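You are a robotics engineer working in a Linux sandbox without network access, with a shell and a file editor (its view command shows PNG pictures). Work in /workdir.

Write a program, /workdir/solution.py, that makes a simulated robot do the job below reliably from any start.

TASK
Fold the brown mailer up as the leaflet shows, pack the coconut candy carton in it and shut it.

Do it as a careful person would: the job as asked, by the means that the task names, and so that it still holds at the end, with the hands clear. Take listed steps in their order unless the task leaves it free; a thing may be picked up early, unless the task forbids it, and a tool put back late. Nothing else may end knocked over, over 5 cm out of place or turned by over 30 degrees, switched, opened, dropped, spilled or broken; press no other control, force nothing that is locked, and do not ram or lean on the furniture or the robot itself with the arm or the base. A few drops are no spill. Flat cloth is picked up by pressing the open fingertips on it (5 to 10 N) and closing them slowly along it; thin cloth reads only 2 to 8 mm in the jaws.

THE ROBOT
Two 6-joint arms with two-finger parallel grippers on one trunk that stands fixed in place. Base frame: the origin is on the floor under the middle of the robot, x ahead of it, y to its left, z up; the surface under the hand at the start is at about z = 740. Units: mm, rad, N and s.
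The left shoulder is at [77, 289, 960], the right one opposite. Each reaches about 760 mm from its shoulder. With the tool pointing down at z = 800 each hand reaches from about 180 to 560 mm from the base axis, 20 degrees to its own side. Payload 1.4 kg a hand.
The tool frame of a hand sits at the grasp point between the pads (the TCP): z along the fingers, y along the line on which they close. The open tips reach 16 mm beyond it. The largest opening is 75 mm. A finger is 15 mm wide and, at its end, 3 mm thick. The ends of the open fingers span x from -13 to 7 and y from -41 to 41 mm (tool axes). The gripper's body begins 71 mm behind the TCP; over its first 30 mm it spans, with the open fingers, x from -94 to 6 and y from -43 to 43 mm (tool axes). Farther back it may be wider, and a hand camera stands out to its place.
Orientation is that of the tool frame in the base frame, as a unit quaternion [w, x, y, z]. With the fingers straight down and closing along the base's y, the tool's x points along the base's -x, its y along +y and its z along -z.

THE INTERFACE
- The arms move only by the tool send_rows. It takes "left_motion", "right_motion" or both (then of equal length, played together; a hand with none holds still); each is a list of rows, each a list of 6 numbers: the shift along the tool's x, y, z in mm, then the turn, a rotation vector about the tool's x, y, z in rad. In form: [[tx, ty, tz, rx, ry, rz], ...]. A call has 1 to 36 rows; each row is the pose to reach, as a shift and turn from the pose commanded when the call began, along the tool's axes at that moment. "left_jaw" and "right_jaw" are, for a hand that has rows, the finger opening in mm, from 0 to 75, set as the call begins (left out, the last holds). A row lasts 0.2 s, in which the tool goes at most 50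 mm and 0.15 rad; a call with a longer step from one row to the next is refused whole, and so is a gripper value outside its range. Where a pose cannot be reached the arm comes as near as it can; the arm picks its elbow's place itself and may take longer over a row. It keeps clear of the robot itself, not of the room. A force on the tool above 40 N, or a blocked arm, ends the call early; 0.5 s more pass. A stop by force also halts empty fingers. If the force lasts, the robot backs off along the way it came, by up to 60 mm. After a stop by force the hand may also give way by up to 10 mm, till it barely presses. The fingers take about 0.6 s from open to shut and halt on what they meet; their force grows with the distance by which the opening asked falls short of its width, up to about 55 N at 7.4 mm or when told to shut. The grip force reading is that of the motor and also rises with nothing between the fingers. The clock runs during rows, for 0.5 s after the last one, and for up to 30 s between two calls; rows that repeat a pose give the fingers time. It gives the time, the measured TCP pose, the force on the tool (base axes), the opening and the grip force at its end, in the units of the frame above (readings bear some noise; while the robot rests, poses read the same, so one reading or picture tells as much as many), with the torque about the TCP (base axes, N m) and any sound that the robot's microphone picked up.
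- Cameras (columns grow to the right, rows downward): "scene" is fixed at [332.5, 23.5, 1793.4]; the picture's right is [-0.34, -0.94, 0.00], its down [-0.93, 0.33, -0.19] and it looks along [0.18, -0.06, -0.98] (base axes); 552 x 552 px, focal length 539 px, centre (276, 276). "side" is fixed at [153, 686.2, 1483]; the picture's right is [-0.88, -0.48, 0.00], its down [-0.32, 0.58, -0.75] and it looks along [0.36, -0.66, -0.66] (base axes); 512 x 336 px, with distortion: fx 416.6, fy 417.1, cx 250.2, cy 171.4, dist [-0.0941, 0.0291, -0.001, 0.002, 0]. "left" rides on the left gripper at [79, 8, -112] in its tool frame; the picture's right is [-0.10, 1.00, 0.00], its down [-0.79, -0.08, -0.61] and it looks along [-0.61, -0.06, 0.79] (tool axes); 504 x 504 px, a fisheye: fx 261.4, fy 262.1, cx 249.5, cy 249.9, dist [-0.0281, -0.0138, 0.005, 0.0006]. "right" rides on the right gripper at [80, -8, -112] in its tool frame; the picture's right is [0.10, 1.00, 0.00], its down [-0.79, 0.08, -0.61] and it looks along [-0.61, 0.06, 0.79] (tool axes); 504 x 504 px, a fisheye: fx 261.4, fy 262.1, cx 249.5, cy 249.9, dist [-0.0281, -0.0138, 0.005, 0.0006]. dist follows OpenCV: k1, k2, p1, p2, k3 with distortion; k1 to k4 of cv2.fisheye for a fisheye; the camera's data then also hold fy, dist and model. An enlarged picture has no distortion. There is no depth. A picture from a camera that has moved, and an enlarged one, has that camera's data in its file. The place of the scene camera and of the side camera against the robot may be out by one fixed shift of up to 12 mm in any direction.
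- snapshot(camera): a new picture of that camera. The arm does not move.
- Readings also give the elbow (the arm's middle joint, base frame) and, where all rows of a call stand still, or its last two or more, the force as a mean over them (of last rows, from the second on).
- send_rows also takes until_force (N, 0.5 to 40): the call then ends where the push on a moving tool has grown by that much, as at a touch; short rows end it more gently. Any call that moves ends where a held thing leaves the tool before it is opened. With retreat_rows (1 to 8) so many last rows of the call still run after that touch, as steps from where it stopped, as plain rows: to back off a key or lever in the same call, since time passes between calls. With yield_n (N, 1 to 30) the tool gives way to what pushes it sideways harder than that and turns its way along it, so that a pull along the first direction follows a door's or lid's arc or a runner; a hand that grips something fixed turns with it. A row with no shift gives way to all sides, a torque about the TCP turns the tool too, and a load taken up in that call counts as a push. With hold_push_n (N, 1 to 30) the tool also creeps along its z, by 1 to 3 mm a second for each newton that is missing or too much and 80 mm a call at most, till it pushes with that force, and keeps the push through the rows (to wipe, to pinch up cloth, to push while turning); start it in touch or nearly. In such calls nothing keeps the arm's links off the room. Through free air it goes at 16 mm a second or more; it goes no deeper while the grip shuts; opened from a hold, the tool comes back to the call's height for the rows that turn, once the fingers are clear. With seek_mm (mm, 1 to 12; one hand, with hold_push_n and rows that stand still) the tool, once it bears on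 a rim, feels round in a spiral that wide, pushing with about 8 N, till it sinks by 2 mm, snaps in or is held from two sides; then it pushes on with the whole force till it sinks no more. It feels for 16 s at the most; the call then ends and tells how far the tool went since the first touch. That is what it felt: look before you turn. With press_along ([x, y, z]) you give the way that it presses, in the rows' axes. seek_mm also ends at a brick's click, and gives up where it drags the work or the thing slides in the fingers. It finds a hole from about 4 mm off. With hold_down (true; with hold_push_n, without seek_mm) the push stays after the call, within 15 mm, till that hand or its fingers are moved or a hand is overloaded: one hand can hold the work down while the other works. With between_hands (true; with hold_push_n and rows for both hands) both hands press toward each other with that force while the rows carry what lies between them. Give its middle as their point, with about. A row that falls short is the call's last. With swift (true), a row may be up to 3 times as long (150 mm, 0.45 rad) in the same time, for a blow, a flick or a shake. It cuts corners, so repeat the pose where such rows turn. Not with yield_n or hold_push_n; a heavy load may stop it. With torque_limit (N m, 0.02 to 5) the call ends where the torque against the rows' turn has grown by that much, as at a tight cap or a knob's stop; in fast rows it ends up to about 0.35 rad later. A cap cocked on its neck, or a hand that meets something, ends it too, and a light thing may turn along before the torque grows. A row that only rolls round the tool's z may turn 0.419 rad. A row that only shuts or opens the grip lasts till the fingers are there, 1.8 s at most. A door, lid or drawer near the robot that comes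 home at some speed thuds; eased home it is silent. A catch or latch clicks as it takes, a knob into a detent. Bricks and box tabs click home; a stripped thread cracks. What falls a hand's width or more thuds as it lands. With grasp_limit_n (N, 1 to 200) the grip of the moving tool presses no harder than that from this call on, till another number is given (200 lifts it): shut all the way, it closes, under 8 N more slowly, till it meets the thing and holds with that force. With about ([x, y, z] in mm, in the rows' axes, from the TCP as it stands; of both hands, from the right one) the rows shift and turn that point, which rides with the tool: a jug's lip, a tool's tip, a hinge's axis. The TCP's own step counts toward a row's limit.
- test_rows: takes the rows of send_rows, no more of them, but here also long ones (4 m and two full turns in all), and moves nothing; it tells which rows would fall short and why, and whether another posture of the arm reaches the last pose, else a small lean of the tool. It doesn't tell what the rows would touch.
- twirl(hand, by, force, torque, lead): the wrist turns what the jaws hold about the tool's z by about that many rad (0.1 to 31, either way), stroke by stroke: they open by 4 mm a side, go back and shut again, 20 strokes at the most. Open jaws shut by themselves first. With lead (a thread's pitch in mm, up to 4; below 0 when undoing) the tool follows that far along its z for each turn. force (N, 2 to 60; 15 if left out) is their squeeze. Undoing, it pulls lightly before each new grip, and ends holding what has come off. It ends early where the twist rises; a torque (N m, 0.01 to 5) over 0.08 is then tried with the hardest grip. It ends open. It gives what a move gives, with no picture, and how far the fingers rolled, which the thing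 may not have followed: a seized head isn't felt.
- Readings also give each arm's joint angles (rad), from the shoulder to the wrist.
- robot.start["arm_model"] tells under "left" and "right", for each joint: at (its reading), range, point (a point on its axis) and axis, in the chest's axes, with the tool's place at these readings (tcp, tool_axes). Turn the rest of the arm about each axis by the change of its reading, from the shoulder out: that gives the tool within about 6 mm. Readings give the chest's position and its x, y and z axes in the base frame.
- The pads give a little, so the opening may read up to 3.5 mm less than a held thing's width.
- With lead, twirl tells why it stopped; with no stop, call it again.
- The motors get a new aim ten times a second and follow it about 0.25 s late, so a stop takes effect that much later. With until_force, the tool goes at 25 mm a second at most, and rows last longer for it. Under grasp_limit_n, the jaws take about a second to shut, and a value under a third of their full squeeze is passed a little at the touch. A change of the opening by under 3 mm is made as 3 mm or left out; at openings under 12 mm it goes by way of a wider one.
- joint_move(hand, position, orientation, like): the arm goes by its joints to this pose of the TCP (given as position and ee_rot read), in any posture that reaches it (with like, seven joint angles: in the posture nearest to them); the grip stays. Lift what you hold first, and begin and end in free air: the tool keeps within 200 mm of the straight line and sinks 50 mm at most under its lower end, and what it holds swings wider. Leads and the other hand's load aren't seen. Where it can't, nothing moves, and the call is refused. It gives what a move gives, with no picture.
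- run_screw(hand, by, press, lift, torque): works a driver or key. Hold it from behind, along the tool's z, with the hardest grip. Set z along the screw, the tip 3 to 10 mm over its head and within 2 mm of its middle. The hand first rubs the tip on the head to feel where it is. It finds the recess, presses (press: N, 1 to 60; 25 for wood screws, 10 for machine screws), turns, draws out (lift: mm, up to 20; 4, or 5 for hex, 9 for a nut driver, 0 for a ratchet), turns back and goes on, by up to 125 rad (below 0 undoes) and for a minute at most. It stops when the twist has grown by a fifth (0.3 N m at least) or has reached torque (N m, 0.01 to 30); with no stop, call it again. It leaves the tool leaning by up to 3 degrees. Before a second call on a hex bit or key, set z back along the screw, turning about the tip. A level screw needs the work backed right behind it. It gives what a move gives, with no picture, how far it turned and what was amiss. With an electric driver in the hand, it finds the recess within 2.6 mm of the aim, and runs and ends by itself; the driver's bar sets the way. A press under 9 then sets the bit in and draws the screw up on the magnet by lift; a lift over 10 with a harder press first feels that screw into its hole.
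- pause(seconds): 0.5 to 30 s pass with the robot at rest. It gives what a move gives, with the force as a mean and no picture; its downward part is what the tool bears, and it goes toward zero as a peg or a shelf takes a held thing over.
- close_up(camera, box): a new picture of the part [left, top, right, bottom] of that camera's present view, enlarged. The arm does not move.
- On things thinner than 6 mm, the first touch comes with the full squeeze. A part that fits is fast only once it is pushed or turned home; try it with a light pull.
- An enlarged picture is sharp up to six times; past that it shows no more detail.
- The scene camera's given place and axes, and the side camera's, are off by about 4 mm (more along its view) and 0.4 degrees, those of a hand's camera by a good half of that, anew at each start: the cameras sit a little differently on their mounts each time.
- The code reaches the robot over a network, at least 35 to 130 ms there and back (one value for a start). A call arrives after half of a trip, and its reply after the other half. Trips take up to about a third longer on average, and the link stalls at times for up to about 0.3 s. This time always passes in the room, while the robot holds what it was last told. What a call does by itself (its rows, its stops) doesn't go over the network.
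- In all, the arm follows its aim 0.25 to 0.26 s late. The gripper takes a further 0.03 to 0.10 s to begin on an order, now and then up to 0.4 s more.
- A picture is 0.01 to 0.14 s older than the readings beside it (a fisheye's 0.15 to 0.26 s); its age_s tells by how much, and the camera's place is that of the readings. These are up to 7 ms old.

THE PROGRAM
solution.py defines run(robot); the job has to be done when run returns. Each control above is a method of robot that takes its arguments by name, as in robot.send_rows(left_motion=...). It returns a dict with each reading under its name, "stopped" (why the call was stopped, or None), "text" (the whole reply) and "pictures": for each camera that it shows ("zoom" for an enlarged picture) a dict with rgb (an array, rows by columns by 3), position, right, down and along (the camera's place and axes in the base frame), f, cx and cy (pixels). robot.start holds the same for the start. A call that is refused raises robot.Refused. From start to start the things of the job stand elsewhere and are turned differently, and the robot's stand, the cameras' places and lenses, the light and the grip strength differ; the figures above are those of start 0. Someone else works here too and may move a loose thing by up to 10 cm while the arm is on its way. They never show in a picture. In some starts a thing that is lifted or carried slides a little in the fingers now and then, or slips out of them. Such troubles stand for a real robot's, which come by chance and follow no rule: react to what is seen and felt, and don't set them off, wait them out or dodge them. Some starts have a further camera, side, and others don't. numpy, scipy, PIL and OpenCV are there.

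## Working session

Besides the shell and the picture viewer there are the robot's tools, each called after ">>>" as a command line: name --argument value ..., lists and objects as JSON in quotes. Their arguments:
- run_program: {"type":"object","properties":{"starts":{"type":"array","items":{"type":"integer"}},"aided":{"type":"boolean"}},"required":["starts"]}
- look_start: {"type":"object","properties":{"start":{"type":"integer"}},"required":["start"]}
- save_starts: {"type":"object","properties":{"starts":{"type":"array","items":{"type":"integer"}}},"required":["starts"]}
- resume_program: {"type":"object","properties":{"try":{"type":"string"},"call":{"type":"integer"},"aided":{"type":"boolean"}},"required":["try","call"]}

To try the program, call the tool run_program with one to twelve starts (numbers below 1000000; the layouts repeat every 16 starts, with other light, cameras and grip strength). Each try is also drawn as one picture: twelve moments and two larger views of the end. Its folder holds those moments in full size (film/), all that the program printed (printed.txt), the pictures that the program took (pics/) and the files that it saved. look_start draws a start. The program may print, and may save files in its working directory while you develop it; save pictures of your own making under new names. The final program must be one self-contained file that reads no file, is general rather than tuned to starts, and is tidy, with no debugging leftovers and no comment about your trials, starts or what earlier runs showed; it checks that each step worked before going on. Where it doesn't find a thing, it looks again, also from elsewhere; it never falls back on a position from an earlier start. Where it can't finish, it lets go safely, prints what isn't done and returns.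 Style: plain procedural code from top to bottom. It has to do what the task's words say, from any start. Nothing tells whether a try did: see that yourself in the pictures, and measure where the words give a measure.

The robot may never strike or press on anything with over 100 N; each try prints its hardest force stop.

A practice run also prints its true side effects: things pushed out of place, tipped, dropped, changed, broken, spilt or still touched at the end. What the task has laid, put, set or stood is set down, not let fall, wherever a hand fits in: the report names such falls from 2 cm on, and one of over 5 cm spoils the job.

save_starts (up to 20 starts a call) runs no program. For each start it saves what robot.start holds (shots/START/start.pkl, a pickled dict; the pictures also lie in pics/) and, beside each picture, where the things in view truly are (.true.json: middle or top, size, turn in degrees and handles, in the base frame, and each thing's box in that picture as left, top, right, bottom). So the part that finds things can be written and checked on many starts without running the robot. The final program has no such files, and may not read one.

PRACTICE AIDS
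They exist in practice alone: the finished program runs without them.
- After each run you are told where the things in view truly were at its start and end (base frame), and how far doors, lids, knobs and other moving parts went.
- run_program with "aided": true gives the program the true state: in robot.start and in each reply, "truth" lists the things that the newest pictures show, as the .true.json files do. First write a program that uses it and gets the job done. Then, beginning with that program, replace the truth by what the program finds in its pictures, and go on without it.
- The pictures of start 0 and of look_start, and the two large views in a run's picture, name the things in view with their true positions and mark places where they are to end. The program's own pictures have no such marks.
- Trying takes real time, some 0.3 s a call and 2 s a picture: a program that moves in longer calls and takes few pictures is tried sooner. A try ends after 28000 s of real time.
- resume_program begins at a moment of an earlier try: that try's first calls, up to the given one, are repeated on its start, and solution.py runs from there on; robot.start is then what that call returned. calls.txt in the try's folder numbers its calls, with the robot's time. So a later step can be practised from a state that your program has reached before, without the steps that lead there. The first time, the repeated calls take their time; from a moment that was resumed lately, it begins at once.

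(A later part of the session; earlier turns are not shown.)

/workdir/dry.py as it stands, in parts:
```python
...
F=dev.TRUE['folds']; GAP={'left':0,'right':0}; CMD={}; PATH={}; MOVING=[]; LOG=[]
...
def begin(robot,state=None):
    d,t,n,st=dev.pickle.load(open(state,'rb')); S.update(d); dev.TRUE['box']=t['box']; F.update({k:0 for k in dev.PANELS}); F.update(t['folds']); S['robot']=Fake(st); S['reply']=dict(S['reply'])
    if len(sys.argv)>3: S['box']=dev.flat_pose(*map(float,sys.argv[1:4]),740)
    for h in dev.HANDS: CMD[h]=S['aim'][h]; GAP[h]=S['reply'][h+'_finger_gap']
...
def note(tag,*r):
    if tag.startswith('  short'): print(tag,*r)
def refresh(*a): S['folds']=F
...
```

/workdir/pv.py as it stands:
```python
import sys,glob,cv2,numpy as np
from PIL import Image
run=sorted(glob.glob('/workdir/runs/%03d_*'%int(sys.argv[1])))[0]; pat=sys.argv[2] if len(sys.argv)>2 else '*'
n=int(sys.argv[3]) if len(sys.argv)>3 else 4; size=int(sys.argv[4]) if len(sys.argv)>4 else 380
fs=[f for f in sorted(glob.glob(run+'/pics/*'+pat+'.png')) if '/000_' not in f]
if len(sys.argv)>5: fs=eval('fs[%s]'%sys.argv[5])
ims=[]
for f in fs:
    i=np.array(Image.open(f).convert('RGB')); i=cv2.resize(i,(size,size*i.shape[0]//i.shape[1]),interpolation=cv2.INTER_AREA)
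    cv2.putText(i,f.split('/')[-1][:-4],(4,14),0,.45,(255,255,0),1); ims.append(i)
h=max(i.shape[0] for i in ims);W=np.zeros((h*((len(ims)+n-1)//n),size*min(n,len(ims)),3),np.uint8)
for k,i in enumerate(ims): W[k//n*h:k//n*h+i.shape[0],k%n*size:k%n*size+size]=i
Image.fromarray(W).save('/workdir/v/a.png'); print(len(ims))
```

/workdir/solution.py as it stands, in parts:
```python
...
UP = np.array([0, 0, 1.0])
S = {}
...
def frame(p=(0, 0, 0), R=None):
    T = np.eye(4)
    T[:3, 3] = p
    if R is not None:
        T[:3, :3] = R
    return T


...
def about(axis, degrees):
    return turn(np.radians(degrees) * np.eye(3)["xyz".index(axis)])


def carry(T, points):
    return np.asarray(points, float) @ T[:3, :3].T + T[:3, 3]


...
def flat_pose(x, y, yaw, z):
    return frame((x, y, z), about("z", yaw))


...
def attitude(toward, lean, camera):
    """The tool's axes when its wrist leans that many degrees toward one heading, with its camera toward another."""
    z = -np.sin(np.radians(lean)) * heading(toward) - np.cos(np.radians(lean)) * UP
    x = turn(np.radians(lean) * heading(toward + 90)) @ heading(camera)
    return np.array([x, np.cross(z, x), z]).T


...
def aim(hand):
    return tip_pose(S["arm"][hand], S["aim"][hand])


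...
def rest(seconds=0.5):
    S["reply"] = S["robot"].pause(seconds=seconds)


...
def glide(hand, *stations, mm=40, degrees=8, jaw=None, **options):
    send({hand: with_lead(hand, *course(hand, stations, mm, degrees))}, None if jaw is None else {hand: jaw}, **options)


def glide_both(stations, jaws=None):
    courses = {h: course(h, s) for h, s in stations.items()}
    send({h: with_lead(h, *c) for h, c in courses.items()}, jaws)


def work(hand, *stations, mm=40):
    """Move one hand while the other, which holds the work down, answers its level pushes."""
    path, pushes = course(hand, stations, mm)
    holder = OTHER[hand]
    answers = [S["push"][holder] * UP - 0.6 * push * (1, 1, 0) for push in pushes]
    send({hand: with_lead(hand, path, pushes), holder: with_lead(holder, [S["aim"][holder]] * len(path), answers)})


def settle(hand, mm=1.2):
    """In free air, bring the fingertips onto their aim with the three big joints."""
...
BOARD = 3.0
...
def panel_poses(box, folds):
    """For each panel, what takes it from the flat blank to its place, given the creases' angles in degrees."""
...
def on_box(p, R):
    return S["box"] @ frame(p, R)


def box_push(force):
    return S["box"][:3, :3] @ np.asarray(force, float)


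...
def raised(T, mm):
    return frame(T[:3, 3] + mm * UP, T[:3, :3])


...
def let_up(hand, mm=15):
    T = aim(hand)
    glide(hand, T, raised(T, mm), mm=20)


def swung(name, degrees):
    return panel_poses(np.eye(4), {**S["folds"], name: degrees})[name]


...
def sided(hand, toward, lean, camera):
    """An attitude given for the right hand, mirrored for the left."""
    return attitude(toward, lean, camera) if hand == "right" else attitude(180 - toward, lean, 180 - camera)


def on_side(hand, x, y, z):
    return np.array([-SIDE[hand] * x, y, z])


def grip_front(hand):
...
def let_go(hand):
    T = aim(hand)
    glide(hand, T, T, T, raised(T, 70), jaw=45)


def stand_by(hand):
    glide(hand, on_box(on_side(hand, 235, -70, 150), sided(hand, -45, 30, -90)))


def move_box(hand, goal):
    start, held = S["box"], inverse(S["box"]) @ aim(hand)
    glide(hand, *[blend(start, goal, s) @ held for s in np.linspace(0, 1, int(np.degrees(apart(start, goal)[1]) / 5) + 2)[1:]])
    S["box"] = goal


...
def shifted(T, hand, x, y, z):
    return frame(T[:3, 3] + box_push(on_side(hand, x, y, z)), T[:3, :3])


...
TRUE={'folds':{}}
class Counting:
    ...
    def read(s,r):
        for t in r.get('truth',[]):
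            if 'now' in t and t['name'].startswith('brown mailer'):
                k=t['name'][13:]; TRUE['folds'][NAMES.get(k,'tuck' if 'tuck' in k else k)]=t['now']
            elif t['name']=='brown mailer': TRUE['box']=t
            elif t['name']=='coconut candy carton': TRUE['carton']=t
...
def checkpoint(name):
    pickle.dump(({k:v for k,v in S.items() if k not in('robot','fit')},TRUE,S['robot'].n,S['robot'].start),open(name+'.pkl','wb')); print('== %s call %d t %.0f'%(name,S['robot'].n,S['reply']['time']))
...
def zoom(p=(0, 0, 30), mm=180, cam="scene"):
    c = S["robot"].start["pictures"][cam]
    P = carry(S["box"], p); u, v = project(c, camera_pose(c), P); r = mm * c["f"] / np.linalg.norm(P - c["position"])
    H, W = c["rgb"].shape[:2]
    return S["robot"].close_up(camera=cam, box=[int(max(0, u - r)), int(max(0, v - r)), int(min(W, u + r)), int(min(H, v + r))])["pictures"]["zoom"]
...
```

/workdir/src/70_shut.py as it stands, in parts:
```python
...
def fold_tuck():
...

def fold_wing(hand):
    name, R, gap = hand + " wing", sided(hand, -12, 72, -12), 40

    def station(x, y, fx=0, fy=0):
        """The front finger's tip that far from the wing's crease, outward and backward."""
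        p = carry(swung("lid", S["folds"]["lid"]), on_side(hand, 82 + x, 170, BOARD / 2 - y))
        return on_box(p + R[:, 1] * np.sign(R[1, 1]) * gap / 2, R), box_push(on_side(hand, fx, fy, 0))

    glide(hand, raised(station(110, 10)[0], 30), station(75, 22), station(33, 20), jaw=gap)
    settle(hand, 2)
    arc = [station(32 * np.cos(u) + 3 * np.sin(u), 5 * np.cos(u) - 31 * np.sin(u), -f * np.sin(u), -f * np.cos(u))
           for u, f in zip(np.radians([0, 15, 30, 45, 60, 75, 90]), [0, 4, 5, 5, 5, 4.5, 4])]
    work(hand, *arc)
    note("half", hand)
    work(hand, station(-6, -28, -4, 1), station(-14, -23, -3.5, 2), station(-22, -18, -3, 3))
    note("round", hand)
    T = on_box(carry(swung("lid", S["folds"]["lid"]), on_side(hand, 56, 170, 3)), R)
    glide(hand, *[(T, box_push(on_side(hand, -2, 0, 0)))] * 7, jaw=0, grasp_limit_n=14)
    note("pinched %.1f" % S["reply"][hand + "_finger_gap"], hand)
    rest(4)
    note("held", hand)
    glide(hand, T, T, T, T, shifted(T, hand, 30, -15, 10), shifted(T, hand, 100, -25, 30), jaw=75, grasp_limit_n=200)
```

>>> resume_program --try "044_start11" --call 291 --aided true

```text
start 11: the program ran to its end; ended at 528 s after 60 calls; force stops 0; side effects: candy box front is still touched; picture: runs/045_start11/film.png
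truly, at the start (base frame, mm): brown mailer middle [443.0, 19.0, 741.0], turned -85.0 degrees; coconut candy carton middle [644.0, -161.0, 756.0], turned 1.0 degrees; brown mailer inside top [447.0, 19.0, 743.0], turned -85.0 degrees; brown mailer right front ear middle [367.0, -105.0, 741.0], turned to -0.0 degrees (shut 90.0, open 0.0); brown mailer left front ear middle [346.0, 126.0, 741.0], turned to -0.0 degrees (shut 90.0, open 0.0); brown mailer right wall top middle [456.0, -136.0, 741.0], turned to 0.0 degrees (shut 90.0, open 0.0); brown mailer right inner wall middle [459.0, -167.0, 741.0], turned to 0.0 degrees (shut 90.0, open 0.0); brown mailer left outer wall middle [432.0, 141.0, 741.0], turned to -0.0 degrees (shut 90.0, open 0.0); brown mailer right outer wall middle [454.0, -103.0, 741.0], turned to -0.0 degrees (shut 90.0, open 0.0); brown mailer left wall top middle [429.0, 173.0, 741.0], turned to 0.0 degrees (shut 90.0, open 0.0); brown mailer left inner wall middle [426.0, 204.0, 741.0], turned to 0.0 degrees (shut 90.0, open 0.0); brown mailer front wall middle [355.0, 11.0, 741.0], turned to -0.0 degrees (shut 90.0, open 0.0); brown mailer left back ear middle [519.0, 142.0, 741.0], turned to 0.0 degrees (shut 90.0, open 0.0); brown mailer right back ear middle [539.0, -89.0, 741.0], turned to 0.0 degrees (shut 90.0, open 0.0); brown mailer back wall middle [530.0, 26.0, 741.0], turned to -0.0 degrees (shut 90.0, open 0.0); brown mailer left lid wing middle [608.0, 137.0, 741.0], turned to 0.0 degrees (shut 90.0, open 0.0)
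truly, at the end (base frame, mm): brown mailer middle [445.0, -7.0, 741.0], turned -93.0 degrees; coconut candy carton middle [442.0, -32.0, 759.0], turned 77.0 degrees; brown mailer inside top [449.0, -7.0, 743.0], turned -93.0 degrees; brown mailer front wall middle [386.0, -3.0, 770.0], turned to 89.6 degrees (shut 90.0, open 0.0); brown mailer right inner wall middle [440.0, -93.0, 771.0], turned to 90.4 degrees (shut 90.0, open 0.0); brown mailer right wall top middle [440.0, -97.0, 800.0], turned to 88.9 degrees (shut 90.0, open 0.0); brown mailer right outer wall middle [440.0, -100.0, 771.0], turned to 89.5 degrees (shut 90.0, open 0.0); brown mailer left lid wing middle [498.0, 75.0, 861.0], turned to 83.3 degrees (shut 90.0, open 0.0); brown mailer back wall middle [504.0, -10.0, 771.0], turned to 90.0 degrees (shut 90.0, open 0.0); brown mailer left wall top middle [450.0, 83.0, 799.0], turned to 94.3 degrees (shut 90.0, open 0.0); brown mailer right lid wing middle [489.0, -88.0, 861.0], turned to 99.1 degrees (shut 90.0, open 0.0); brown mailer left front ear middle [417.0, 85.0, 769.0], turned to 89.5 degrees (shut 90.0, open 0.0); brown mailer left inner wall middle [450.0, 80.0, 770.0], turned to 85.0 degrees (shut 90.0, open 0.0); brown mailer left outer wall middle [450.0, 87.0, 771.0], turned to 89.5 degrees (shut 90.0, open 0.0); brown mailer left back ear middle [483.0, 81.0, 769.0], turned to 89.5 degrees (shut 90.0, open 0.0); brown mailer lid middle [514.0, -10.0, 856.0], turned to -9.9 degrees (shut 90.0, open 0.0)
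truly, parts that move: brown mailer right front ear turns from 90 (shut) to 0 (open) degrees: -0 at the start, -0 to -0 on the way, -0 at the end; brown mailer left front ear turns from 90 (shut) to 0 (open) degrees: -0 at the start, -0 to 89.5 on the way, 89.5 at the end; brown mailer right wall top turns from 90 (shut) to 0 (open) degrees: 0 at the start, 0 to 89.1 on the way, 88.9 at the end; brown mailer right inner wall turns from 90 (shut) to 0 (open) degrees: 0 at the start, 0 to 90.4 on the way, 90.4 at the end; brown mailer left outer wall turns from 90 (shut) to 0 (open) degrees: -0 at the start, -0 to 89.6 on the way, 89.5 at the end; brown mailer right outer wall turns from 90 (shut) to 0 (open) degrees: -0 at the start, -0 to 89.5 on the way, 89.5 at the end; brown mailer left wall top turns from 90 (shut) to 0 (open) degrees: 0 at the start, 0 to 94.8 on the way, 94.3 at the end; brown mailer left inner wall turns from 90 (shut) to 0 (open) degrees: 0 at the start, 0 to 85 on the way, 85 at the end
held l -48,-59,27.3 F-1,-2,10 Rfe=90 Lfe=90 Rtop=89 Rinner=90 Louter=90 Router=90 Ltop=94 Linner=85 front=90 Lbe=90 Rbe=90 back=90 Lwing=-1 439,0,742 -90
gripped 2.1 r 49,64,198.6 F1,-2,1 lid=-2 tuck=2 
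folded r 52,136,116.3 F-0,-3,6 back=86 lid=-54 tuck=144 439,0,741 -90
held r 52,137,116.5 F-0,-3,6 tuck=145 
back r 50,21,175.5 F-1,3,0 back=91 lid=4 tuck=74 439,0,742 -90 tilt 1
after r 89,8,203.4 F-2,2,-1 lid=-6 tuck=83 439,0,741 -90
== tuck call 320 t 477
half r 85,48,116.3 F3,6,-3 Rwing=93 lid=-3 439,0,742 -90
round r 66,74,120.7 F4,-6,2 back=90 Rwing=128 lid=-18 
pinched 17.3 r 62,75,122.3 F5,3,5 Rwing=156 lid=-11 440,3,741 -88
held r 60,73,123.7 F8,1,5 Rwing=172 lid=-5 441,4,741 -88
after r 166,39,145.3 F-1,0,-4 Rwing=99 lid=-9 
half l -80,50,119.1 F-3,5,-2 back=91 Lwing=98 lid=-8 442,0,742 -90
round l -64,80,122.2 F-5,-7,2 back=89 Lwing=111 lid=-20 445,-4,741 -93
pinched 16.6 l -61,85,123.9 F-5,0,4 Lwing=131 lid=-15 445,-6,741 -93
held l -61,85,124.4 F-4,2,5 Lwing=146 lid=-13 
after l -171,37,145.8 F0,0,-3 back=90 Lwing=83 lid=-10 445,-7,741 -93
== wings call 351 t 527
```

```bash
cd /workdir; ls runs/044_start11/pics | grep zoom | grep png; python pv.py 044_start11 zoom 3 420
```

```text
309_zoom.png
326_zoom.png
331_zoom.png
373_zoom.png
388_zoom.png
399_zoom.pngTraceback (most recent call last):
  File "/workdir/pv.py", line 3, in <module>
    run=sorted(glob.glob('/workdir/runs/%03d_*'%int(sys.argv[1])))[0]; pat=sys.argv[2] if len(sys.argv)>2 else '*'
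                                                ~~~^^^^^^^^^^^^^
ValueError: invalid literal for int() with base 10: '044_start11'
```

View /workdir/v/a.png

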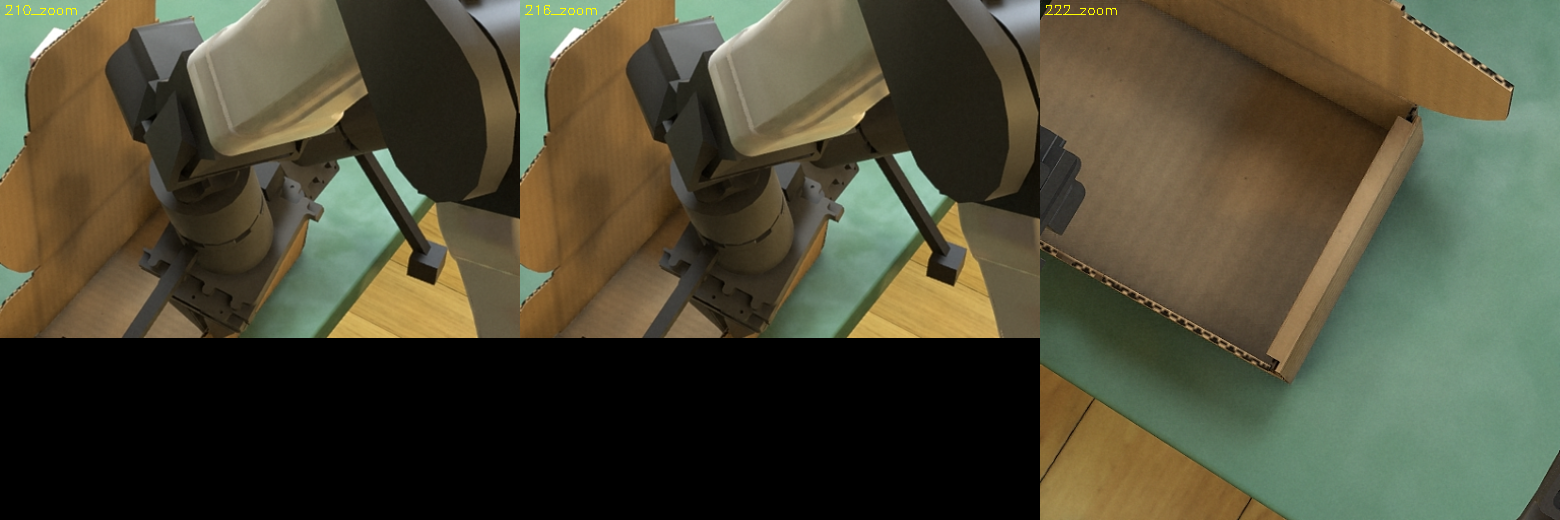

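```bash
cd /workdir; python pv.py 44 zoom 3 420
```

```text
6
```

View /workdir/v/a.png

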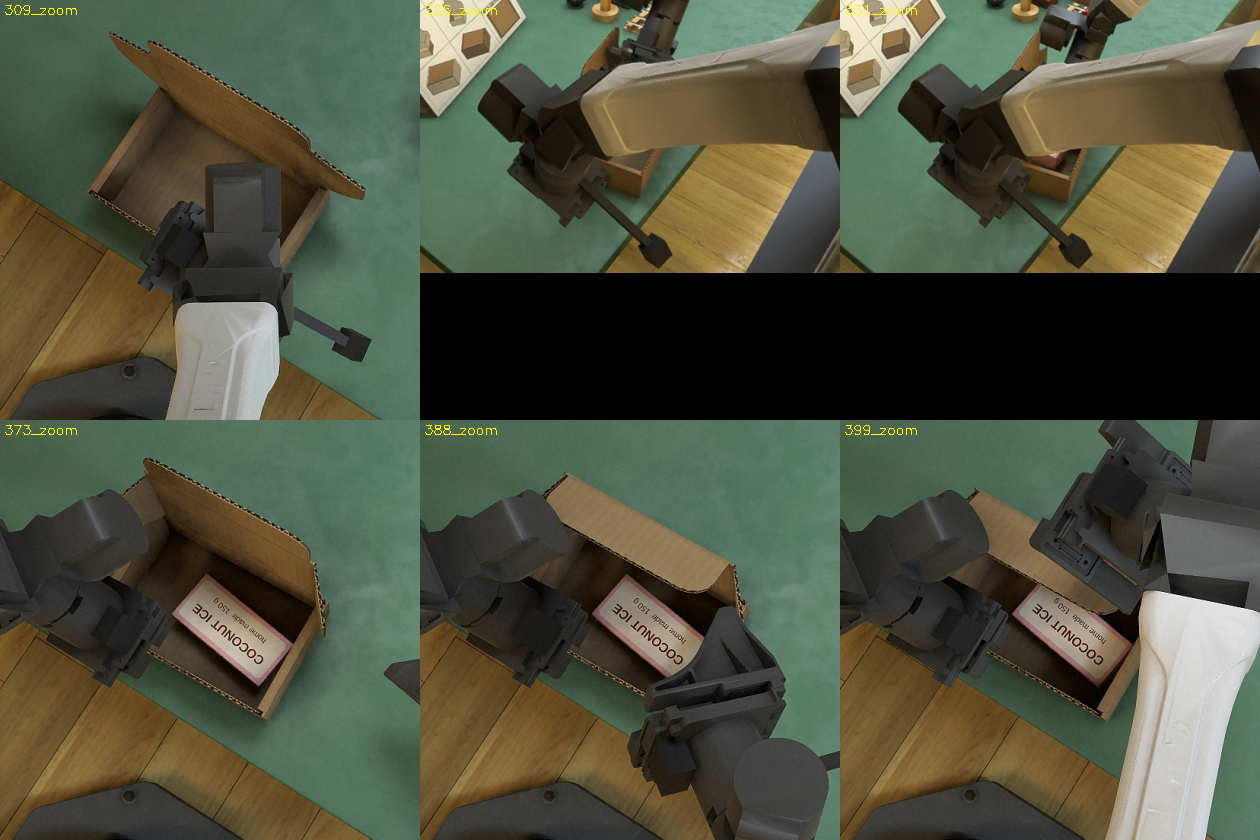

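```bash
cd /workdir
python - <<'E'
s=open('src/70_shut.py').read()
s=s[:s.index('    work(hand, station(-6, -28')]+'''    work(hand, station(-6, -29, -4, 0), station(-14, -27, -4, 1), station(-21, -24, -3.5, 1.5))
    note("round", hand)
    T = on_box(carry(swung("lid", S["folds"]["lid"]), on_side(hand, 52, 170, 8)), R)
    glide(hand, *[(T, box_push(on_side(hand, -3, 0, 0)))] * 4, jaw=20)
    note("pinched %.1f" % S["reply"][hand + "_finger_gap"], hand)
    rest(4)
    note("held", hand)
    glide(hand, T, T, T, shifted(T, hand, 30, -15, 10), shifted(T, hand, 100, -25, 30), jaw=75)


def pinch_tuck():
    R = sided("right", 0, 50, 0)

    def station(degrees, force=0):
        T = swung("tuck", degrees)
        return on_box(carry(T, (35, 266.5, -3)) + (0, 26, 0), R), box_push(force * T[:3, 2] * (1, 0.4, 1))

    first = S["folds"]["tuck"] - 15
    glide("right", shifted(station(first)[0], "right", 70, -10, 20), raised(station(first)[0], 8), jaw=50)
    settle("right", 1.5)
    work("right", *[station(a, np.interp(a - first, [10, 30], [0, 6.5])) for a in np.linspace(first, 142, 10)])
    note("pushed", "right")
    T = on_box(carry(swung("lid", S["folds"]["lid"]), (35, 231.5 - 32, 4)), R)
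    glide("right", *[(T, -4 * UP)] * 7, jaw=0, grasp_limit_n=25)
    note("pinched %.1f" % S["reply"]["right_finger_gap"], "right")
    rest(4)
    note("held", "right")
    glide("right", T, T, T, shifted(T, "right", 20, -10, 40), shifted(T, "right", 90, -20, 60), jaw=75, grasp_limit_n=200)


def hold_side(hand):
    def station(z, force=0):
        return on_box(on_side(hand, 84, -30, z), sided(hand, -25, 55, -110)), -force * UP

    glide(hand, shifted(station(90)[0], hand, 40, -20, 15), station(75), jaw=0)
    settle(hand, 1.5)
    glide(hand, station(63), station(63, 16), mm=4)


def on_lid(hand, degrees, force=0, x=25, s=90, off=0):
    T = swung("lid", degrees)
    R = sided(hand, -15, np.interp(degrees, [0, 90], [50, 35]), -15)
    return on_box(carry(T, on_side(hand, x, 117 + s, -4 - off)), R), box_push(force * T[:3, 2])
'''
open('src/70_shut.py','w').write(s)
E
cat > exp.py <<'E'
def run(robot):
    begin(robot,'/workdir/runs/042_start11/tray.pkl'); F=TRUE['folds']; S['folds']=dict(F); G=flat_pose(440,0,-90,740)
    let_go('right'); stand_by('right'); refresh()
    C=flat_pose(649,-163,13,740); rel=frame((0,0,15),attitude(180,33,180)); T=C@rel
    glide('right',on_box((290,60,150),T[:3,:3]),raised(T,70),raised(T,35),jaw=75); settle('right',2); glide('right',T,mm=12); settle('right',2)
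    glide('right',*[T]*6,jaw=0,grasp_limit_n=8); note('carton %.1f %.1f'%(S['reply']['right_finger_gap'],S['reply']['right_grip_force']),'right')
    W=1.5*UP; place=lambda: S['box']@frame((0,2,6),about('x',7))@flat_pose(0,0,180,0)@rel; P=place()
    glide('right',(raised(T,70),W),(on_box((300,120,110),T[:3,:3]),W),(frame(S['box'][:3,3]+box_push((260,-40,110)),P[:3,:3]),W),mm=25); refresh(); note('round','right'); P=place()
    glide('right',(shifted(P,'right',60,-20,90),W),(raised(P,75),W),mm=25); settle('right',2); note('over','right'); glide('right',(raised(P,10),W),mm=15); settle('right',2); note('low','right')
    glide('right',(raised(P,-2),0*UP),mm=5); note('placed','right'); glide('right',P,P,P,jaw=63,grasp_limit_n=200); note('open','right'); glide('right',raised(P,80),shifted(P,'right',100,-30,110),mm=20); refresh(); note('up','right'); print(TRUE.get('carton'))
    stand_by('right'); grip_front('left'); move_box('left',G); glide('left',(aim('left'),-12*UP)); refresh(); note('held','left'); checkpoint('packed')
    fold_tuck(); refresh(); note('after','right'); checkpoint('tuck')
    if 'DRY' in globals(): F['tuck']=83; F['lid']=-6
    pinch_tuck(); refresh(); note('after','right'); checkpoint('pinched')
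    if 'DRY' in globals(): F['tuck']=100
    fold_wing('right'); refresh(); note('after','right')
    if 'DRY' in globals(): F['right wing']=88
    let_go('left'); stand_by('left'); refresh(); grip_front('right'); move_box('right',G); glide('right',(aim('right'),-10*UP)); refresh()
    fold_wing('left'); refresh(); note('after','left'); zoom(mm=200); checkpoint('wings')
    if 'DRY' in globals(): F['left wing']=88
    let_go('right'); refresh(); hold_side('right'); refresh(); note('hold','right'); a=S['folds']['lid']
    glide('left',shifted(on_lid('left',a,off=22)[0],'left',110,0,30),shifted(on_lid('left',a,off=22)[0],'left',40,0,25),on_lid('left',a,off=18),jaw=0); settle('left',2)
    work('left',*[on_lid('left',b,np.interp(b-a,[0,14],[0,3])) for b in np.linspace(a-5,52,9)]); note('half','left'); zoom(mm=200); checkpoint('half')
    let_up('right'); stand_by('right')
    for b in (60,68,76,90): glide('left',on_lid('left',b,3.5),mm=8); note('lid %d'%b,'left')
    glide('left',on_lid('left',90,12)); note('press','left'); rest(4); zoom(mm=200); glide('left',on_lid('left',90),on_lid('left',90,off=70)); stand_by('left'); rest(3); refresh(); note('end','left'); zoom(mm=200)
E
python dry.py; cat src/*.py exp.py > solution.py
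```

```text
   ! run:9  {'right': (6, 'wrist', 'tuck')}
   ! run:10  {'right': (6, 'wrist', 'tuck')}
   ! run:10  {'right': (6, 'wrist', 'tuck')}
None
== packed 42
   ! run:12 fold_tuck:20 {'right': (-1, 'body', 'lid'), 'right joint': (3, 'J4')}
   ! run:12 fold_tuck:24 {'right': (-1, 'body', 'right wing')}
== tuck 59
== pinched 69
   ! run:16 fold_wing:45 {'right': (5, 'body', 'right wing')}
   ! run:16 fold_wing:48 {'right': (-1, 'body', 'right wing')}
   ! run:16 fold_wing:52 {'right': (-1, 'body', 'right wing')}
   ! run:19 fold_wing:45 {'left': (6, 'body', 'left wing')}
   ! run:19 fold_wing:48 {'left': (-1, 'body', 'left wing')}
   ! run:19 fold_wing:52 {'left': (-1, 'body', 'left wing')}
== wings 100
== half 112
   ! run:25  {'left': (6, 'body', 'tuck')}
   ! run:26  {'left': (6, 'body', 'tuck')}
   ! run:26  {'left': (6, 'body', 'tuck')}
```

>>> resume_program --try "042_start11" --call 260 --aided true

```text
start 11: the program crashed; ended at 518 s after 77 calls; force stops 1, the hardest at 40 N; side effects: candy box right dust is still touched; candy box right side is still touched; candy box flap is still touched; picture: runs/046_start11/film.png
truly, at the start (base frame, mm): brown mailer middle [443.0, 19.0, 741.0], turned -85.0 degrees; coconut candy carton middle [644.0, -161.0, 756.0], turned 1.0 degrees; brown mailer inside top [447.0, 19.0, 743.0], turned -85.0 degrees; brown mailer right front ear middle [367.0, -105.0, 741.0], turned to -0.0 degrees (shut 90.0, open 0.0); brown mailer left front ear middle [346.0, 126.0, 741.0], turned to -0.0 degrees (shut 90.0, open 0.0); brown mailer right wall top middle [456.0, -136.0, 741.0], turned to 0.0 degrees (shut 90.0, open 0.0); brown mailer right inner wall middle [459.0, -167.0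, 741.0], turned to 0.0 degrees (shut 90.0, open 0.0); brown mailer left outer wall middle [432.0, 141.0, 741.0], turned to -0.0 degrees (shut 90.0, open 0.0); brown mailer right outer wall middle [454.0, -103.0, 741.0], turned to -0.0 degrees (shut 90.0, open 0.0); brown mailer left wall top middle [429.0, 173.0, 741.0], turned to 0.0 degrees (shut 90.0, open 0.0); brown mailer left inner wall middle [426.0, 204.0, 741.0], turned to 0.0 degrees (shut 90.0, open 0.0); brown mailer front wall middle [355.0, 11.0, 741.0], turned to -0.0 degrees (shut 90.0, open 0.0); brown mailer left back ear middle [519.0, 142.0, 741.0], turned to 0.0 degrees (shut 90.0, open 0.0); brown mailer right back ear middle [539.0, -89.0, 741.0], turned to 0.0 degrees (shut 90.0, open 0.0); brown mailer back wall middle [530.0, 26.0, 741.0], turned to -0.0 degrees (shut 90.0, open 0.0); brown mailer left lid wing middle [608.0, 137.0, 741.0], turned to 0.0 degrees (shut 90.0, open 0.0)
truly, at the end (base frame, mm): brown mailer middle [391.0, 77.0, 741.0], turned -105.0 degrees; coconut candy carton middle [390.0, 75.0, 759.0], turned 77.0 degrees; brown mailer inside top [395.0, 76.0, 743.0], turned -105.0 degrees; brown mailer right wall top middle [367.0, -10.0, 800.0], turned to 88.8 degrees (shut 90.0, open 0.0); brown mailer right lid wing middle [390.0, -29.0, 850.0], turned to 14.1 degrees (shut 90.0, open 0.0); brown mailer right outer wall middle [366.0, -13.0, 771.0], turned to 90.1 degrees (shut 90.0, open 0.0); brown mailer right inner wall middle [368.0, -6.0, 771.0], turned to 90.5 degrees (shut 90.0, open 0.0); brown mailer back wall middle [447.0, 61.0, 771.0], turned to 91.2 degrees (shut 90.0, open 0.0); brown mailer lid middle [422.0, 68.0, 851.0], turned to 25.3 degrees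 (shut 90.0, open 0.0); brown mailer left lid wing middle [449.0, 168.0, 852.0], turned to -1.2 degrees (shut 90.0, open 0.0); brown mailer left wall top middle [415.0, 164.0, 799.0], turned to 94.1 degrees (shut 90.0, open 0.0); brown mailer tuck flap middle [375.0, 81.0, 892.0], turned to 86.4 degrees (shut 90.0, open 0.0); brown mailer front wall middle [334.0, 92.0, 770.0], turned to 90.6 degrees (shut 90.0, open 0.0); brown mailer left front ear middle [384.0, 172.0, 769.0], turned to 89.5 degrees (shut 90.0, open 0.0); brown mailer left outer wall middle [416.0, 167.0, 771.0], turned to 89.5 degrees (shut 90.0, open 0.0); brown mailer left inner wall middle [414.0, 160.0, 771.0], turned to 85.2 degrees (shut 90.0, open 0.0)
truly, parts that move: brown mailer right front ear turns from 90 (shut) to 0 (open) degrees: -0 at the start, -0 to -0 on the way, -0 at the end; brown mailer left front ear turns from 90 (shut) to 0 (open) degrees: -0 at the start, -0 to 89.5 on the way, 89.5 at the end; brown mailer right wall top turns from 90 (shut) to 0 (open) degrees: 0 at the start, 0 to 89.1 on the way, 88.8 at the end; brown mailer right inner wall turns from 90 (shut) to 0 (open) degrees: 0 at the start, 0 to 90.5 on the way, 90.5 at the end; brown mailer left outer wall turns from 90 (shut) to 0 (open) degrees: -0 at the start, -0 to 89.6 on the way, 89.5 at the end; brown mailer right outer wall turns from 90 (shut) to 0 (open) degrees: -0 at the start, -0 to 90.4 on the way, 90.1 at the end; brown mailer left wall top turns from 90 (shut) to 0 (open) degrees: 0 at the start, 0 to 94.8 on the way, 94.1 at the end; brown mailer left inner wall turns from 90 (shut) to 0 (open) degrees: 0 at the start, 0 to 85.2 on the way, 85.2 at the end
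39,108.4 F-3,-5,-1  
over r 0,-0,95.0 F3,-5,-1  
low r -3,6,35.3 F-2,5,-2  
placed r 6,-10,11.3 F-1,2,3 front=89 lid=-2 431,-13,741 -89
open r 5,-9,13.4 F-1,1,-4 lid=-4 427,-14,741 -90
up r 100,-15,130.4 F-3,5,-1 lid=-1 tuck=0 426,-14,741 -90
{'name': 'coconut candy carton', 'centre': [422.0, -13.0, 759.0], 'size': [110.0, 52.0, 32.0], 'yaw': 91.0, 'tilt': 0, 'foot_top_z': [743.0, 775.0]}
held l -47,-60,27.8 F0,-4,12 front=90 438,2,742 -90
== packed call 293 t 442
gripped 2.1 r 49,63,198.1 F-1,10,2  438,2,741 -90
folded r 51,138,112.3 F-1,-3,6 back=86 lid=-56 tuck=146 
held r 51,138,113.0 F-1,-2,6  
back r 50,21,175.2 F-0,4,-0 back=91 lid=4 tuck=74 438,2,742 -90
after r 90,7,195.5 F-2,1,-3 lid=-7 tuck=84 
== tuck call 309 t 471
pushed r 45,69,134.5 F1,-9,-0 back=90 lid=-16 tuck=125 438,2,741 -90
pinched 49.1 r 42,67,134.1 F1,8,3 tuck=126 
held r 42,67,133.6 F0,8,2  
after r 130,50,201.4 F1,-1,-4 lid=-14 tuck=85 
== pinched call 318 t 489
half r 92,69,118.7 F4,8,-3 front=91 back=91 Rwing=29 lid=5 439,4,743 -89 tilt 1
round r 63,80,126.5 F4,-5,3 Rwing=34 lid=8 439,4,742 -88 tilt 1
pinched 19.8 r 48,69,119.8 F3,3,4 Rwing=32 lid=14 tuck=84 439,4,742 -89
held r 48,70,119.1 F3,2,4  
after r 153,62,143.0 F-1,-1,-3 Rwing=15 lid=4 433,1,741 -92
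Traceback (most recent call last):
  File "solution.py", line 967, in run
    let_go('left'); stand_by('left'); refresh(); grip_front('right'); move_box('right',G); glide('right',(aim('right'),-10*UP)); refresh()
                                                 ~~~~~~~~~~^^^^^^^^^
  File "solution.py", line 684, in grip_front
    glide(hand, T, T, T, T, jaw=0)
    ~~~~~^^^^^^^^^^^^^^^^^^^^^^^^^
  File "solution.py", line 289, in glide
    send({hand: with_lead(hand, *course(hand, stations, mm, degrees))}, None if jaw is None else {hand: jaw}, **options)
    ~~~~^^^^^^^^^^^^^^^^^^^^^^^^^^^^^^^^^^^^^^^^^^^^^^^^^^^^^^^^^^^^^^^^^^^^^^^^^^^^^^^^^^^^^^^^^^^^^^^^^^^^^^^^^^^^^^^^
  File "solution.py", line 246, in send
    raise Failed("a move ended early: " + (stopped or S["reply"]["text"].split("out of reach")[1][:150]))
<run_path>.Failed: a move ended early: stopped in row 2 (right hand): the force on the tool passed its limit at 40 N (the readings are from after the stop); the commanded pose is now the measured one
```

```bash
cd /workdir
python - <<'E'
s=open('src/70_shut.py').read()
a=s.index('def fold_wing'); b=s.index('def hold_side')
s=s[:a]+'''def fold_wing(hand):
    R, gap = sided(hand, -12, 72, -12), 40

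    def station(lid, x, y, fx=0, fy=0):
        """The front finger's tip that far from the wing's crease, outward and backward."""
        p = carry(swung("lid", lid), on_side(hand, 82 + x, 170, BOARD / 2 - y))
        return on_box(p + R[:, 1] * np.sign(R[1, 1]) * gap / 2, R), box_push(on_side(hand, fx, fy, 0))

    lid = S["folds"]["lid"]
    glide(hand, raised(station(lid, 110, 10)[0], 30), station(lid, 75, 22), station(lid, 33, 20), jaw=gap)
    settle(hand, 2)
    arc = [station(a, 33 * np.cos(u) + 3 * np.sin(u), 5 * np.cos(u) - 32 * np.sin(u), -f * np.sin(u), -f * np.cos(u))
           for u, f, a in zip(np.radians([0, 15, 30, 45, 60, 75, 90]), [0, 4, 5, 5, 5, 4.5, 4], [lid, 3, 5, 5, 4, 2, -2])]
    work(hand, *arc)
    note("half", hand)
    work(hand, station(-4, -6, -30, -4, 0), station(-6, -14, -27, -4, 1), station(-8, -21, -24, -3.5, 1.5))
    note("round", hand)
    T = on_box(carry(swung("lid", -8), on_side(hand, 52, 170, 8)), R)
    glide(hand, *[(T, box_push(on_side(hand, -3, 0, 0)))] * 4, jaw=20)
    note("pinched %.1f" % S["reply"][hand + "_finger_gap"], hand)
    rest(4)
    note("held", hand)
    glide(hand, T, T, T, shifted(T, hand, 30, -15, 10), shifted(T, hand, 100, -25, 30), jaw=75)


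'''+s[b:]+'''

def on_tuck(lid, tuck, force=0, out=38):
    T = panel_poses(np.eye(4), dict(S["folds"], lid=lid, tuck=tuck))["tuck"]
    return on_box(carry(T, (12, 231.5 + out, -4)), attitude(-45, 58, -130)), box_push(force * T[:3, 2])
'''
open('src/70_shut.py','w').write(s)
E
cat > exp.py <<'E'
def run(robot):
    begin(robot,'/workdir/runs/046_start11/tuck.pkl'); F=TRUE['folds']; S['folds']=dict(F); G=flat_pose(440,0,-90,740)
    fold_wing('right'); refresh(); note('after','right')
    if 'DRY' in globals(): F['right wing']=88
    elif F['right wing']<78: return
    let_go('left'); stand_by('left'); refresh(); grip_front('right'); move_box('right',G); glide('right',(aim('right'),-10*UP)); refresh()
    fold_wing('left'); refresh(); note('after','left'); zoom(mm=200); checkpoint('wings')
    if 'DRY' in globals(): F['left wing']=88
    elif F['left wing']<78: return
    let_go('right'); refresh(); hold_side('right'); refresh(); note('hold','right'); a=S['folds']['lid']
    glide('left',shifted(on_lid('left',a,off=22)[0],'left',110,0,30),shifted(on_lid('left',a,off=22)[0],'left',40,0,25),on_lid('left',a,off=18),jaw=0); settle('left',2)
    work('left',*[on_lid('left',b,np.interp(b,[0,14],[0,2.6])) for b in np.linspace(a-5,48,9)]); note('half','left'); zoom(mm=200); checkpoint('half')
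    if 'DRY' in globals(): F['lid']=48
    let_up('right'); t=S['folds']['tuck']
    glide('right',shifted(on_tuck(48,t-25)[0],'right',70,-30,0),on_tuck(48,t-22)); settle('right',2); note('before','right')
    glide('right',on_tuck(48,t,0),on_tuck(48,t+12,4),on_tuck(48,112,5),mm=8); note('pushed','right')
    for b,t,o in ((56,112,38),(63,111,38),(70,108,30),(76,102,20)):
        glide_both({'left':[on_lid('left',b,np.interp(b,[48,70],[3,5]))],'right':[on_tuck(b,t,4.5,o)]}); note('lid %d'%b,'right')
    zoom(mm=200); glide('right',shifted(aim('right'),'right',30,-40,10)); stand_by('right'); note('left it','left')
    glide('left',on_lid('left',90,5),on_lid('left',90,12),mm=8); note('press','left'); rest(4); zoom(mm=200); glide('left',on_lid('left',90),on_lid('left',90,off=70)); stand_by('left'); refresh(); note('end','left'); rest(10); refresh(); note('end','left'); zoom(mm=200)
E
python dry.py; cat src/*.py exp.py > solution.py
```

```text
   ! run:3 fold_wing:46 {'right': (5, 'body', 'right wing')}
   ! run:3 fold_wing:49 {'right': (0, 'body', 'right wing')}
   ! run:3 fold_wing:53 {'right': (0, 'body', 'right wing')}
   ! run:7 fold_wing:46 {'left': (5, 'body', 'left wing')}
   ! run:7 fold_wing:49 {'left': (-1, 'body', 'left wing')}
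   ! run:7 fold_wing:53 {'left': (-1, 'body', 'left wing')}
== wings 32
   ! run:11  {'left': (7, 'body', 'tuck')}
   ! run:12  {'left': (6, 'body', 'tuck')}
== half 45
   ! run:18  {'left': (5, 'body', 'lid')}
   ! run:20  {'left': (-1, 'body', 'lid')}
   ! run:20  {'left': (-1, 'body', 'lid')}
```

>>> resume_program --try "046_start11" --call 309 --aided true

```text
start 11: the program ran to its end; ended at 574 s after 66 calls; force stops 0; side effects: none; picture: runs/047_start11/film.png
truly, at the start (base frame, mm): brown mailer middle [443.0, 19.0, 741.0], turned -85.0 degrees; coconut candy carton middle [644.0, -161.0, 756.0], turned 1.0 degrees; brown mailer inside top [447.0, 19.0, 743.0], turned -85.0 degrees; brown mailer right front ear middle [367.0, -105.0, 741.0], turned to -0.0 degrees (shut 90.0, open 0.0); brown mailer left front ear middle [346.0, 126.0, 741.0], turned to -0.0 degrees (shut 90.0, open 0.0); brown mailer right wall top middle [456.0, -136.0, 741.0], turned to 0.0 degrees (shut 90.0, open 0.0); brown mailer right inner wall middle [459.0, -167.0, 741.0], turned to 0.0 degrees (shut 90.0, open 0.0); brown mailer left outer wall middle [432.0, 141.0, 741.0], turned to -0.0 degrees (shut 90.0, open 0.0); brown mailer right outer wall middle [454.0, -103.0, 741.0], turned to -0.0 degrees (shut 90.0, open 0.0); brown mailer left wall top middle [429.0, 173.0, 741.0], turned to 0.0 degrees (shut 90.0, open 0.0); brown mailer left inner wall middle [426.0, 204.0, 741.0], turned to 0.0 degrees (shut 90.0, open 0.0); brown mailer front wall middle [355.0, 11.0, 741.0], turned to -0.0 degrees (shut 90.0, open 0.0); brown mailer left back ear middle [519.0, 142.0, 741.0], turned to 0.0 degrees (shut 90.0, open 0.0); brown mailer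 right back ear middle [539.0, -89.0, 741.0], turned to 0.0 degrees (shut 90.0, open 0.0); brown mailer back wall middle [530.0, 26.0, 741.0], turned to -0.0 degrees (shut 90.0, open 0.0); brown mailer left lid wing middle [608.0, 137.0, 741.0], turned to 0.0 degrees (shut 90.0, open 0.0)
truly, at the end (base frame, mm): brown mailer middle [371.0, -19.0, 741.0], turned -54.0 degrees; coconut candy carton middle [374.0, -18.0, 759.0], turned 124.0 degrees; brown mailer inside top [374.0, -16.0, 743.0], turned -54.0 degrees; brown mailer left lid wing middle [345.0, 67.0, 855.0], turned to 83.2 degrees (shut 90.0, open 0.0); brown mailer right front ear middle [397.0, -111.0, 769.0], turned to 89.5 degrees (shut 90.0, open 0.0); brown mailer right wall top middle [424.0, -92.0, 800.0], turned to 89.0 degrees (shut 90.0, open 0.0); brown mailer right lid wing middle [444.0, -70.0, 855.0], turned to 82.1 degrees (shut 90.0, open 0.0); brown mailer right outer wall middle [426.0, -94.0, 771.0], turned to 89.5 degrees (shut 90.0, open 0.0); brown mailer right inner wall middle [422.0, -89.0, 771.0], turned to 90.3 degrees (shut 90.0, open 0.0); brown mailer left wall top middle [318.0, 54.0, 799.0], turned to 94.3 degrees (shut 90.0, open 0.0); brown mailer tuck flap middle [385.0, -9.0, 912.0], turned to 84.5 degrees (shut 90.0, open 0.0); brown mailer front wall middle [323.0, -53.0, 770.0], turned to 89.5 degrees (shut 90.0, open 0.0); brown mailer left outer wall middle [316.0, 57.0, 771.0], turned to 89.5 degrees (shut 90.0, open 0.0); brown mailer lid middle [412.0, 11.0, 856.0], turned to 6.3 degrees (shut 90.0, open 0.0); brown mailer left inner wall middle [320.0, 51.0, 770.0], turned to 85.0 degrees (shut 90.0, open 0.0); brown mailer left front ear middle [291.0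, 35.0, 769.0], turned to 89.5 degrees (shut 90.0, open 0.0)
truly, parts that move: brown mailer right front ear turns from 90 (shut) to 0 (open) degrees: -0 at the start, -0 to 89.5 on the way, 89.5 at the end; brown mailer left front ear turns from 90 (shut) to 0 (open) degrees: -0 at the start, -0 to 89.5 on the way, 89.5 at the end; brown mailer right wall top turns from 90 (shut) to 0 (open) degrees: 0 at the start, 0 to 89.4 on the way, 89 at the end; brown mailer right inner wall turns from 90 (shut) to 0 (open) degrees: 0 at the start, 0 to 90.3 on the way, 90.3 at the end; brown mailer left outer wall turns from 90 (shut) to 0 (open) degrees: -0 at the start, -0 to 89.6 on the way, 89.5 at the end; brown mailer right outer wall turns from 90 (shut) to 0 (open) degrees: -0 at the start, -0 to 89.6 on the way, 89.5 at the end; brown mailer left wall top turns from 90 (shut) to 0 (open) degrees: 0 at the start, 0 to 94.8 on the way, 94.3 at the end; brown mailer left inner wall turns from 90 (shut) to 0 (open) degrees: 0 at the start, 0 to 85 on the way, 85 at the end
half r 86,46,113.6 F4,1,-2 Rfe=90 Lfe=90 Rtop=89 Rinner=90 Louter=90 Router=90 Ltop=94 Linner=85 front=90 Lbe=90 Rbe=90 back=91 Lwing=-1 Rwing=92 lid=5 tuck=84 438,2,742 -90
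round r 63,62,118.1 F2,-6,2 back=90 Rwing=133 lid=-8 438,2,741 -90
pinched 20.3 r 51,59,117.1 F4,-0,3 Rwing=159 lid=0 439,3,742 -88
held r 51,59,116.5 F4,1,3  439,3,741 -88
after r 159,36,145.4 F-1,-1,-3 Rwing=92 lid=-1 
half l -87,49,113.9 F-5,1,-3 back=91 Lwing=82 lid=9 tuck=83 440,2,742 -90 tilt 1
round l -60,63,123.0 F-3,-5,2 back=90 Lwing=124 lid=-8 442,1,742 -91
pinched 20.2 l -56,67,122.7 F-6,2,5 Lwing=144 lid=-3 443,-2,741 -93
held l -55,68,122.8 F-6,1,4  444,-3,741 -93
after l -166,29,145.9 F1,-1,-3 Lwing=84 lid=-1 443,-3,741 -93
== wings call 340 t 521
hold r 88,-34,55.5 F-2,1,13  
half l -25,9,133.4 F1,7,3 back=91 lid=33 441,-1,741 -91
== half call 353 t 538
before r 13,-65,123.8 F3,-2,-5 lid=24 tuck=91 416,3,741 -82
pushed r 16,-32,103.0 F3,-6,2 lid=18 tuck=113 416,2,742 -72
lid 56 r 17,-26,97.5 F1,1,3 lid=21 tuck=91 407,-1,742 -65
lid 63 r 15,-25,91.2 F0,2,2 Rwing=90 lid=20 tuck=86 395,-4,741 -61
lid 70 r 14,-24,92.8 F1,-0,4 Rwing=86 lid=18 389,-6,742 -59
lid 76 r 12,-27,92.9 F1,-0,3 Rwing=82 lid=15 tuck=84 379,-12,742 -56
left it l -36,-37,71.8 F-1,1,3 lid=14 375,-15,742 -54
press l -42,-38,50.7 F-1,2,11 lid=17 373,-16,741 -53
end l -198,162,150.9 F1,4,-0 lid=6 371,-19,741 -54
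end l -200,159,150.5 F3,4,0
```

```bash
cd /workdir; python pv.py 47 zoom 3 480 0:3
```

```text
3
```

View /workdir/v/a.png

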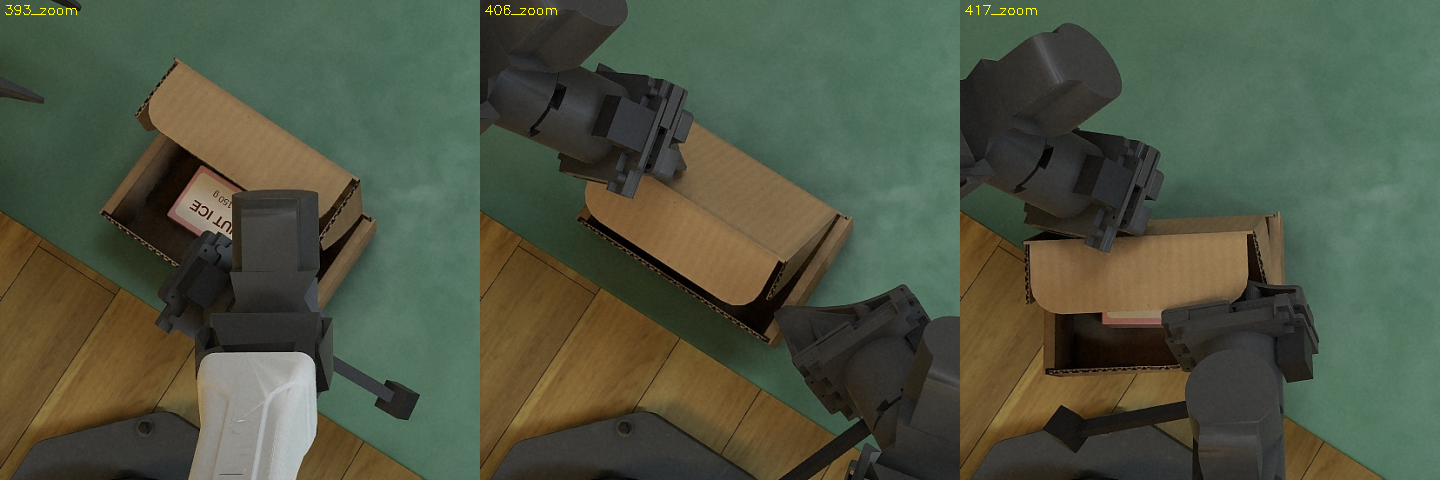

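```bash
cd /workdir
python - <<'E'
s=open('src/70_shut.py').read()
s=s.replace('''* 4, jaw=20)
    note("pinched %.1f" % S["reply"][hand + "_finger_gap"], hand)
    rest(4)''','''* 4, jaw=20)
    glide(hand, *[(T, box_push(on_side(hand, -3, 0, 0)))] * 3, jaw=9)
    note("pinched %.1f" % S["reply"][hand + "_finger_gap"], hand)
    rest(1.5)''')
s=s[:s.index('def hold_side')]+'''def hold_side(hand):
    def station(z, force=0):
        return on_box(on_side(hand, 86, -10, z), sided(hand, 0, 50, 0)), -force * UP

    glide(hand, shifted(station(90)[0], hand, 50, -10, 15), station(75), jaw=56)
    settle(hand, 1.2)
    glide(hand, station(65), station(65, 22), mm=4)


def shut_lid():
    def station(lid, along, pitch, gap=36, off=0, inward=0, closing=0):
        """The rear finger's tip lies on the lid, that far along it; the front one bears on the tuck."""
        T = swung("lid", lid)
        R = about("x", pitch) @ attitude(0, np.interp(lid, [0, 50], [48, 25]), 0)
        return on_box(carry(T, (5, 117 + along, -off)) - R[:, 1] * np.sign(R[1, 1]) * gap / 2, R), box_push(closing * T[:3, 2] - inward * T[:3, 1])

    lid = S["folds"]["lid"]
    glide("right", shifted(station(lid, 135, 15, 46, 5)[0], "right", 80, -20, 0), station(lid, 135, 5, 46, 5), jaw=46)
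    settle("right", 1.5)
    work("right", station(lid, 120, 3, 46, 5), station(lid, 108, 3, 46, 3, 6), station(lid, 99, 3, 46, 2, 6.5), mm=5)
    note("engaged", "right")
    glide("right", *[station(lid + 3, 99, 5, 38, 0, 6.5)] * 2, jaw=38)
    note("narrow", "right")
    for part in ([12, 20, 30], [40, 50], [57, 63], [67, 71]):
        work("right", *[station(a, 99 - 0.17 * a, 0.72 * a, 36, 0, 6.5, 1.5) for a in part], mm=15)
        note("lid %d" % part[-1], "right")
    work("right", station(72, 87, 38, 36, 0, 2, 4), station(73, 87, 24, 36, 0, 0, 5), station(74, 87, 10, 36, 0, 0, 5))
    note("rolled", "right")
    T = aim("left")
    glide("left", T, shifted(T, "left", 25, 0, 15), shifted(T, "left", 90, 0, 60))
    glide("right", station(78, 78, 8, 56, 0, 0, 6), station(90, 78, 5, 56, 0, 0, 7), station(90, 78, 5, 56, 0, 0, 14), jaw=56, mm=8)
    note("pressed", "right")
    rest(4)
    T = aim("right")
    glide("right", T, raised(T, 70))
'''
open('src/70_shut.py','w').write(s)
E
cat > exp.py <<'E'
def run(robot):
    begin(robot,'/workdir/runs/047_start11/wings.pkl'); F=TRUE['folds']; S['folds']=dict(F); G=flat_pose(440,-35,-90,740)
    fold_wing('left'); refresh(); note('after','left')
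    glide('right',aim('right')); move_box('right',G); let_go('right'); stand_by('right'); refresh(); hold_side('left'); refresh(); note('hold','left'); checkpoint('side')
    shut_lid(); stand_by('right'); refresh(); note('end','right'); rest(10); refresh(); note('end','right'); zoom(mm=150)
E
python dry.py; cat src/*.py exp.py > solution.py
```

```text
== side 21
```

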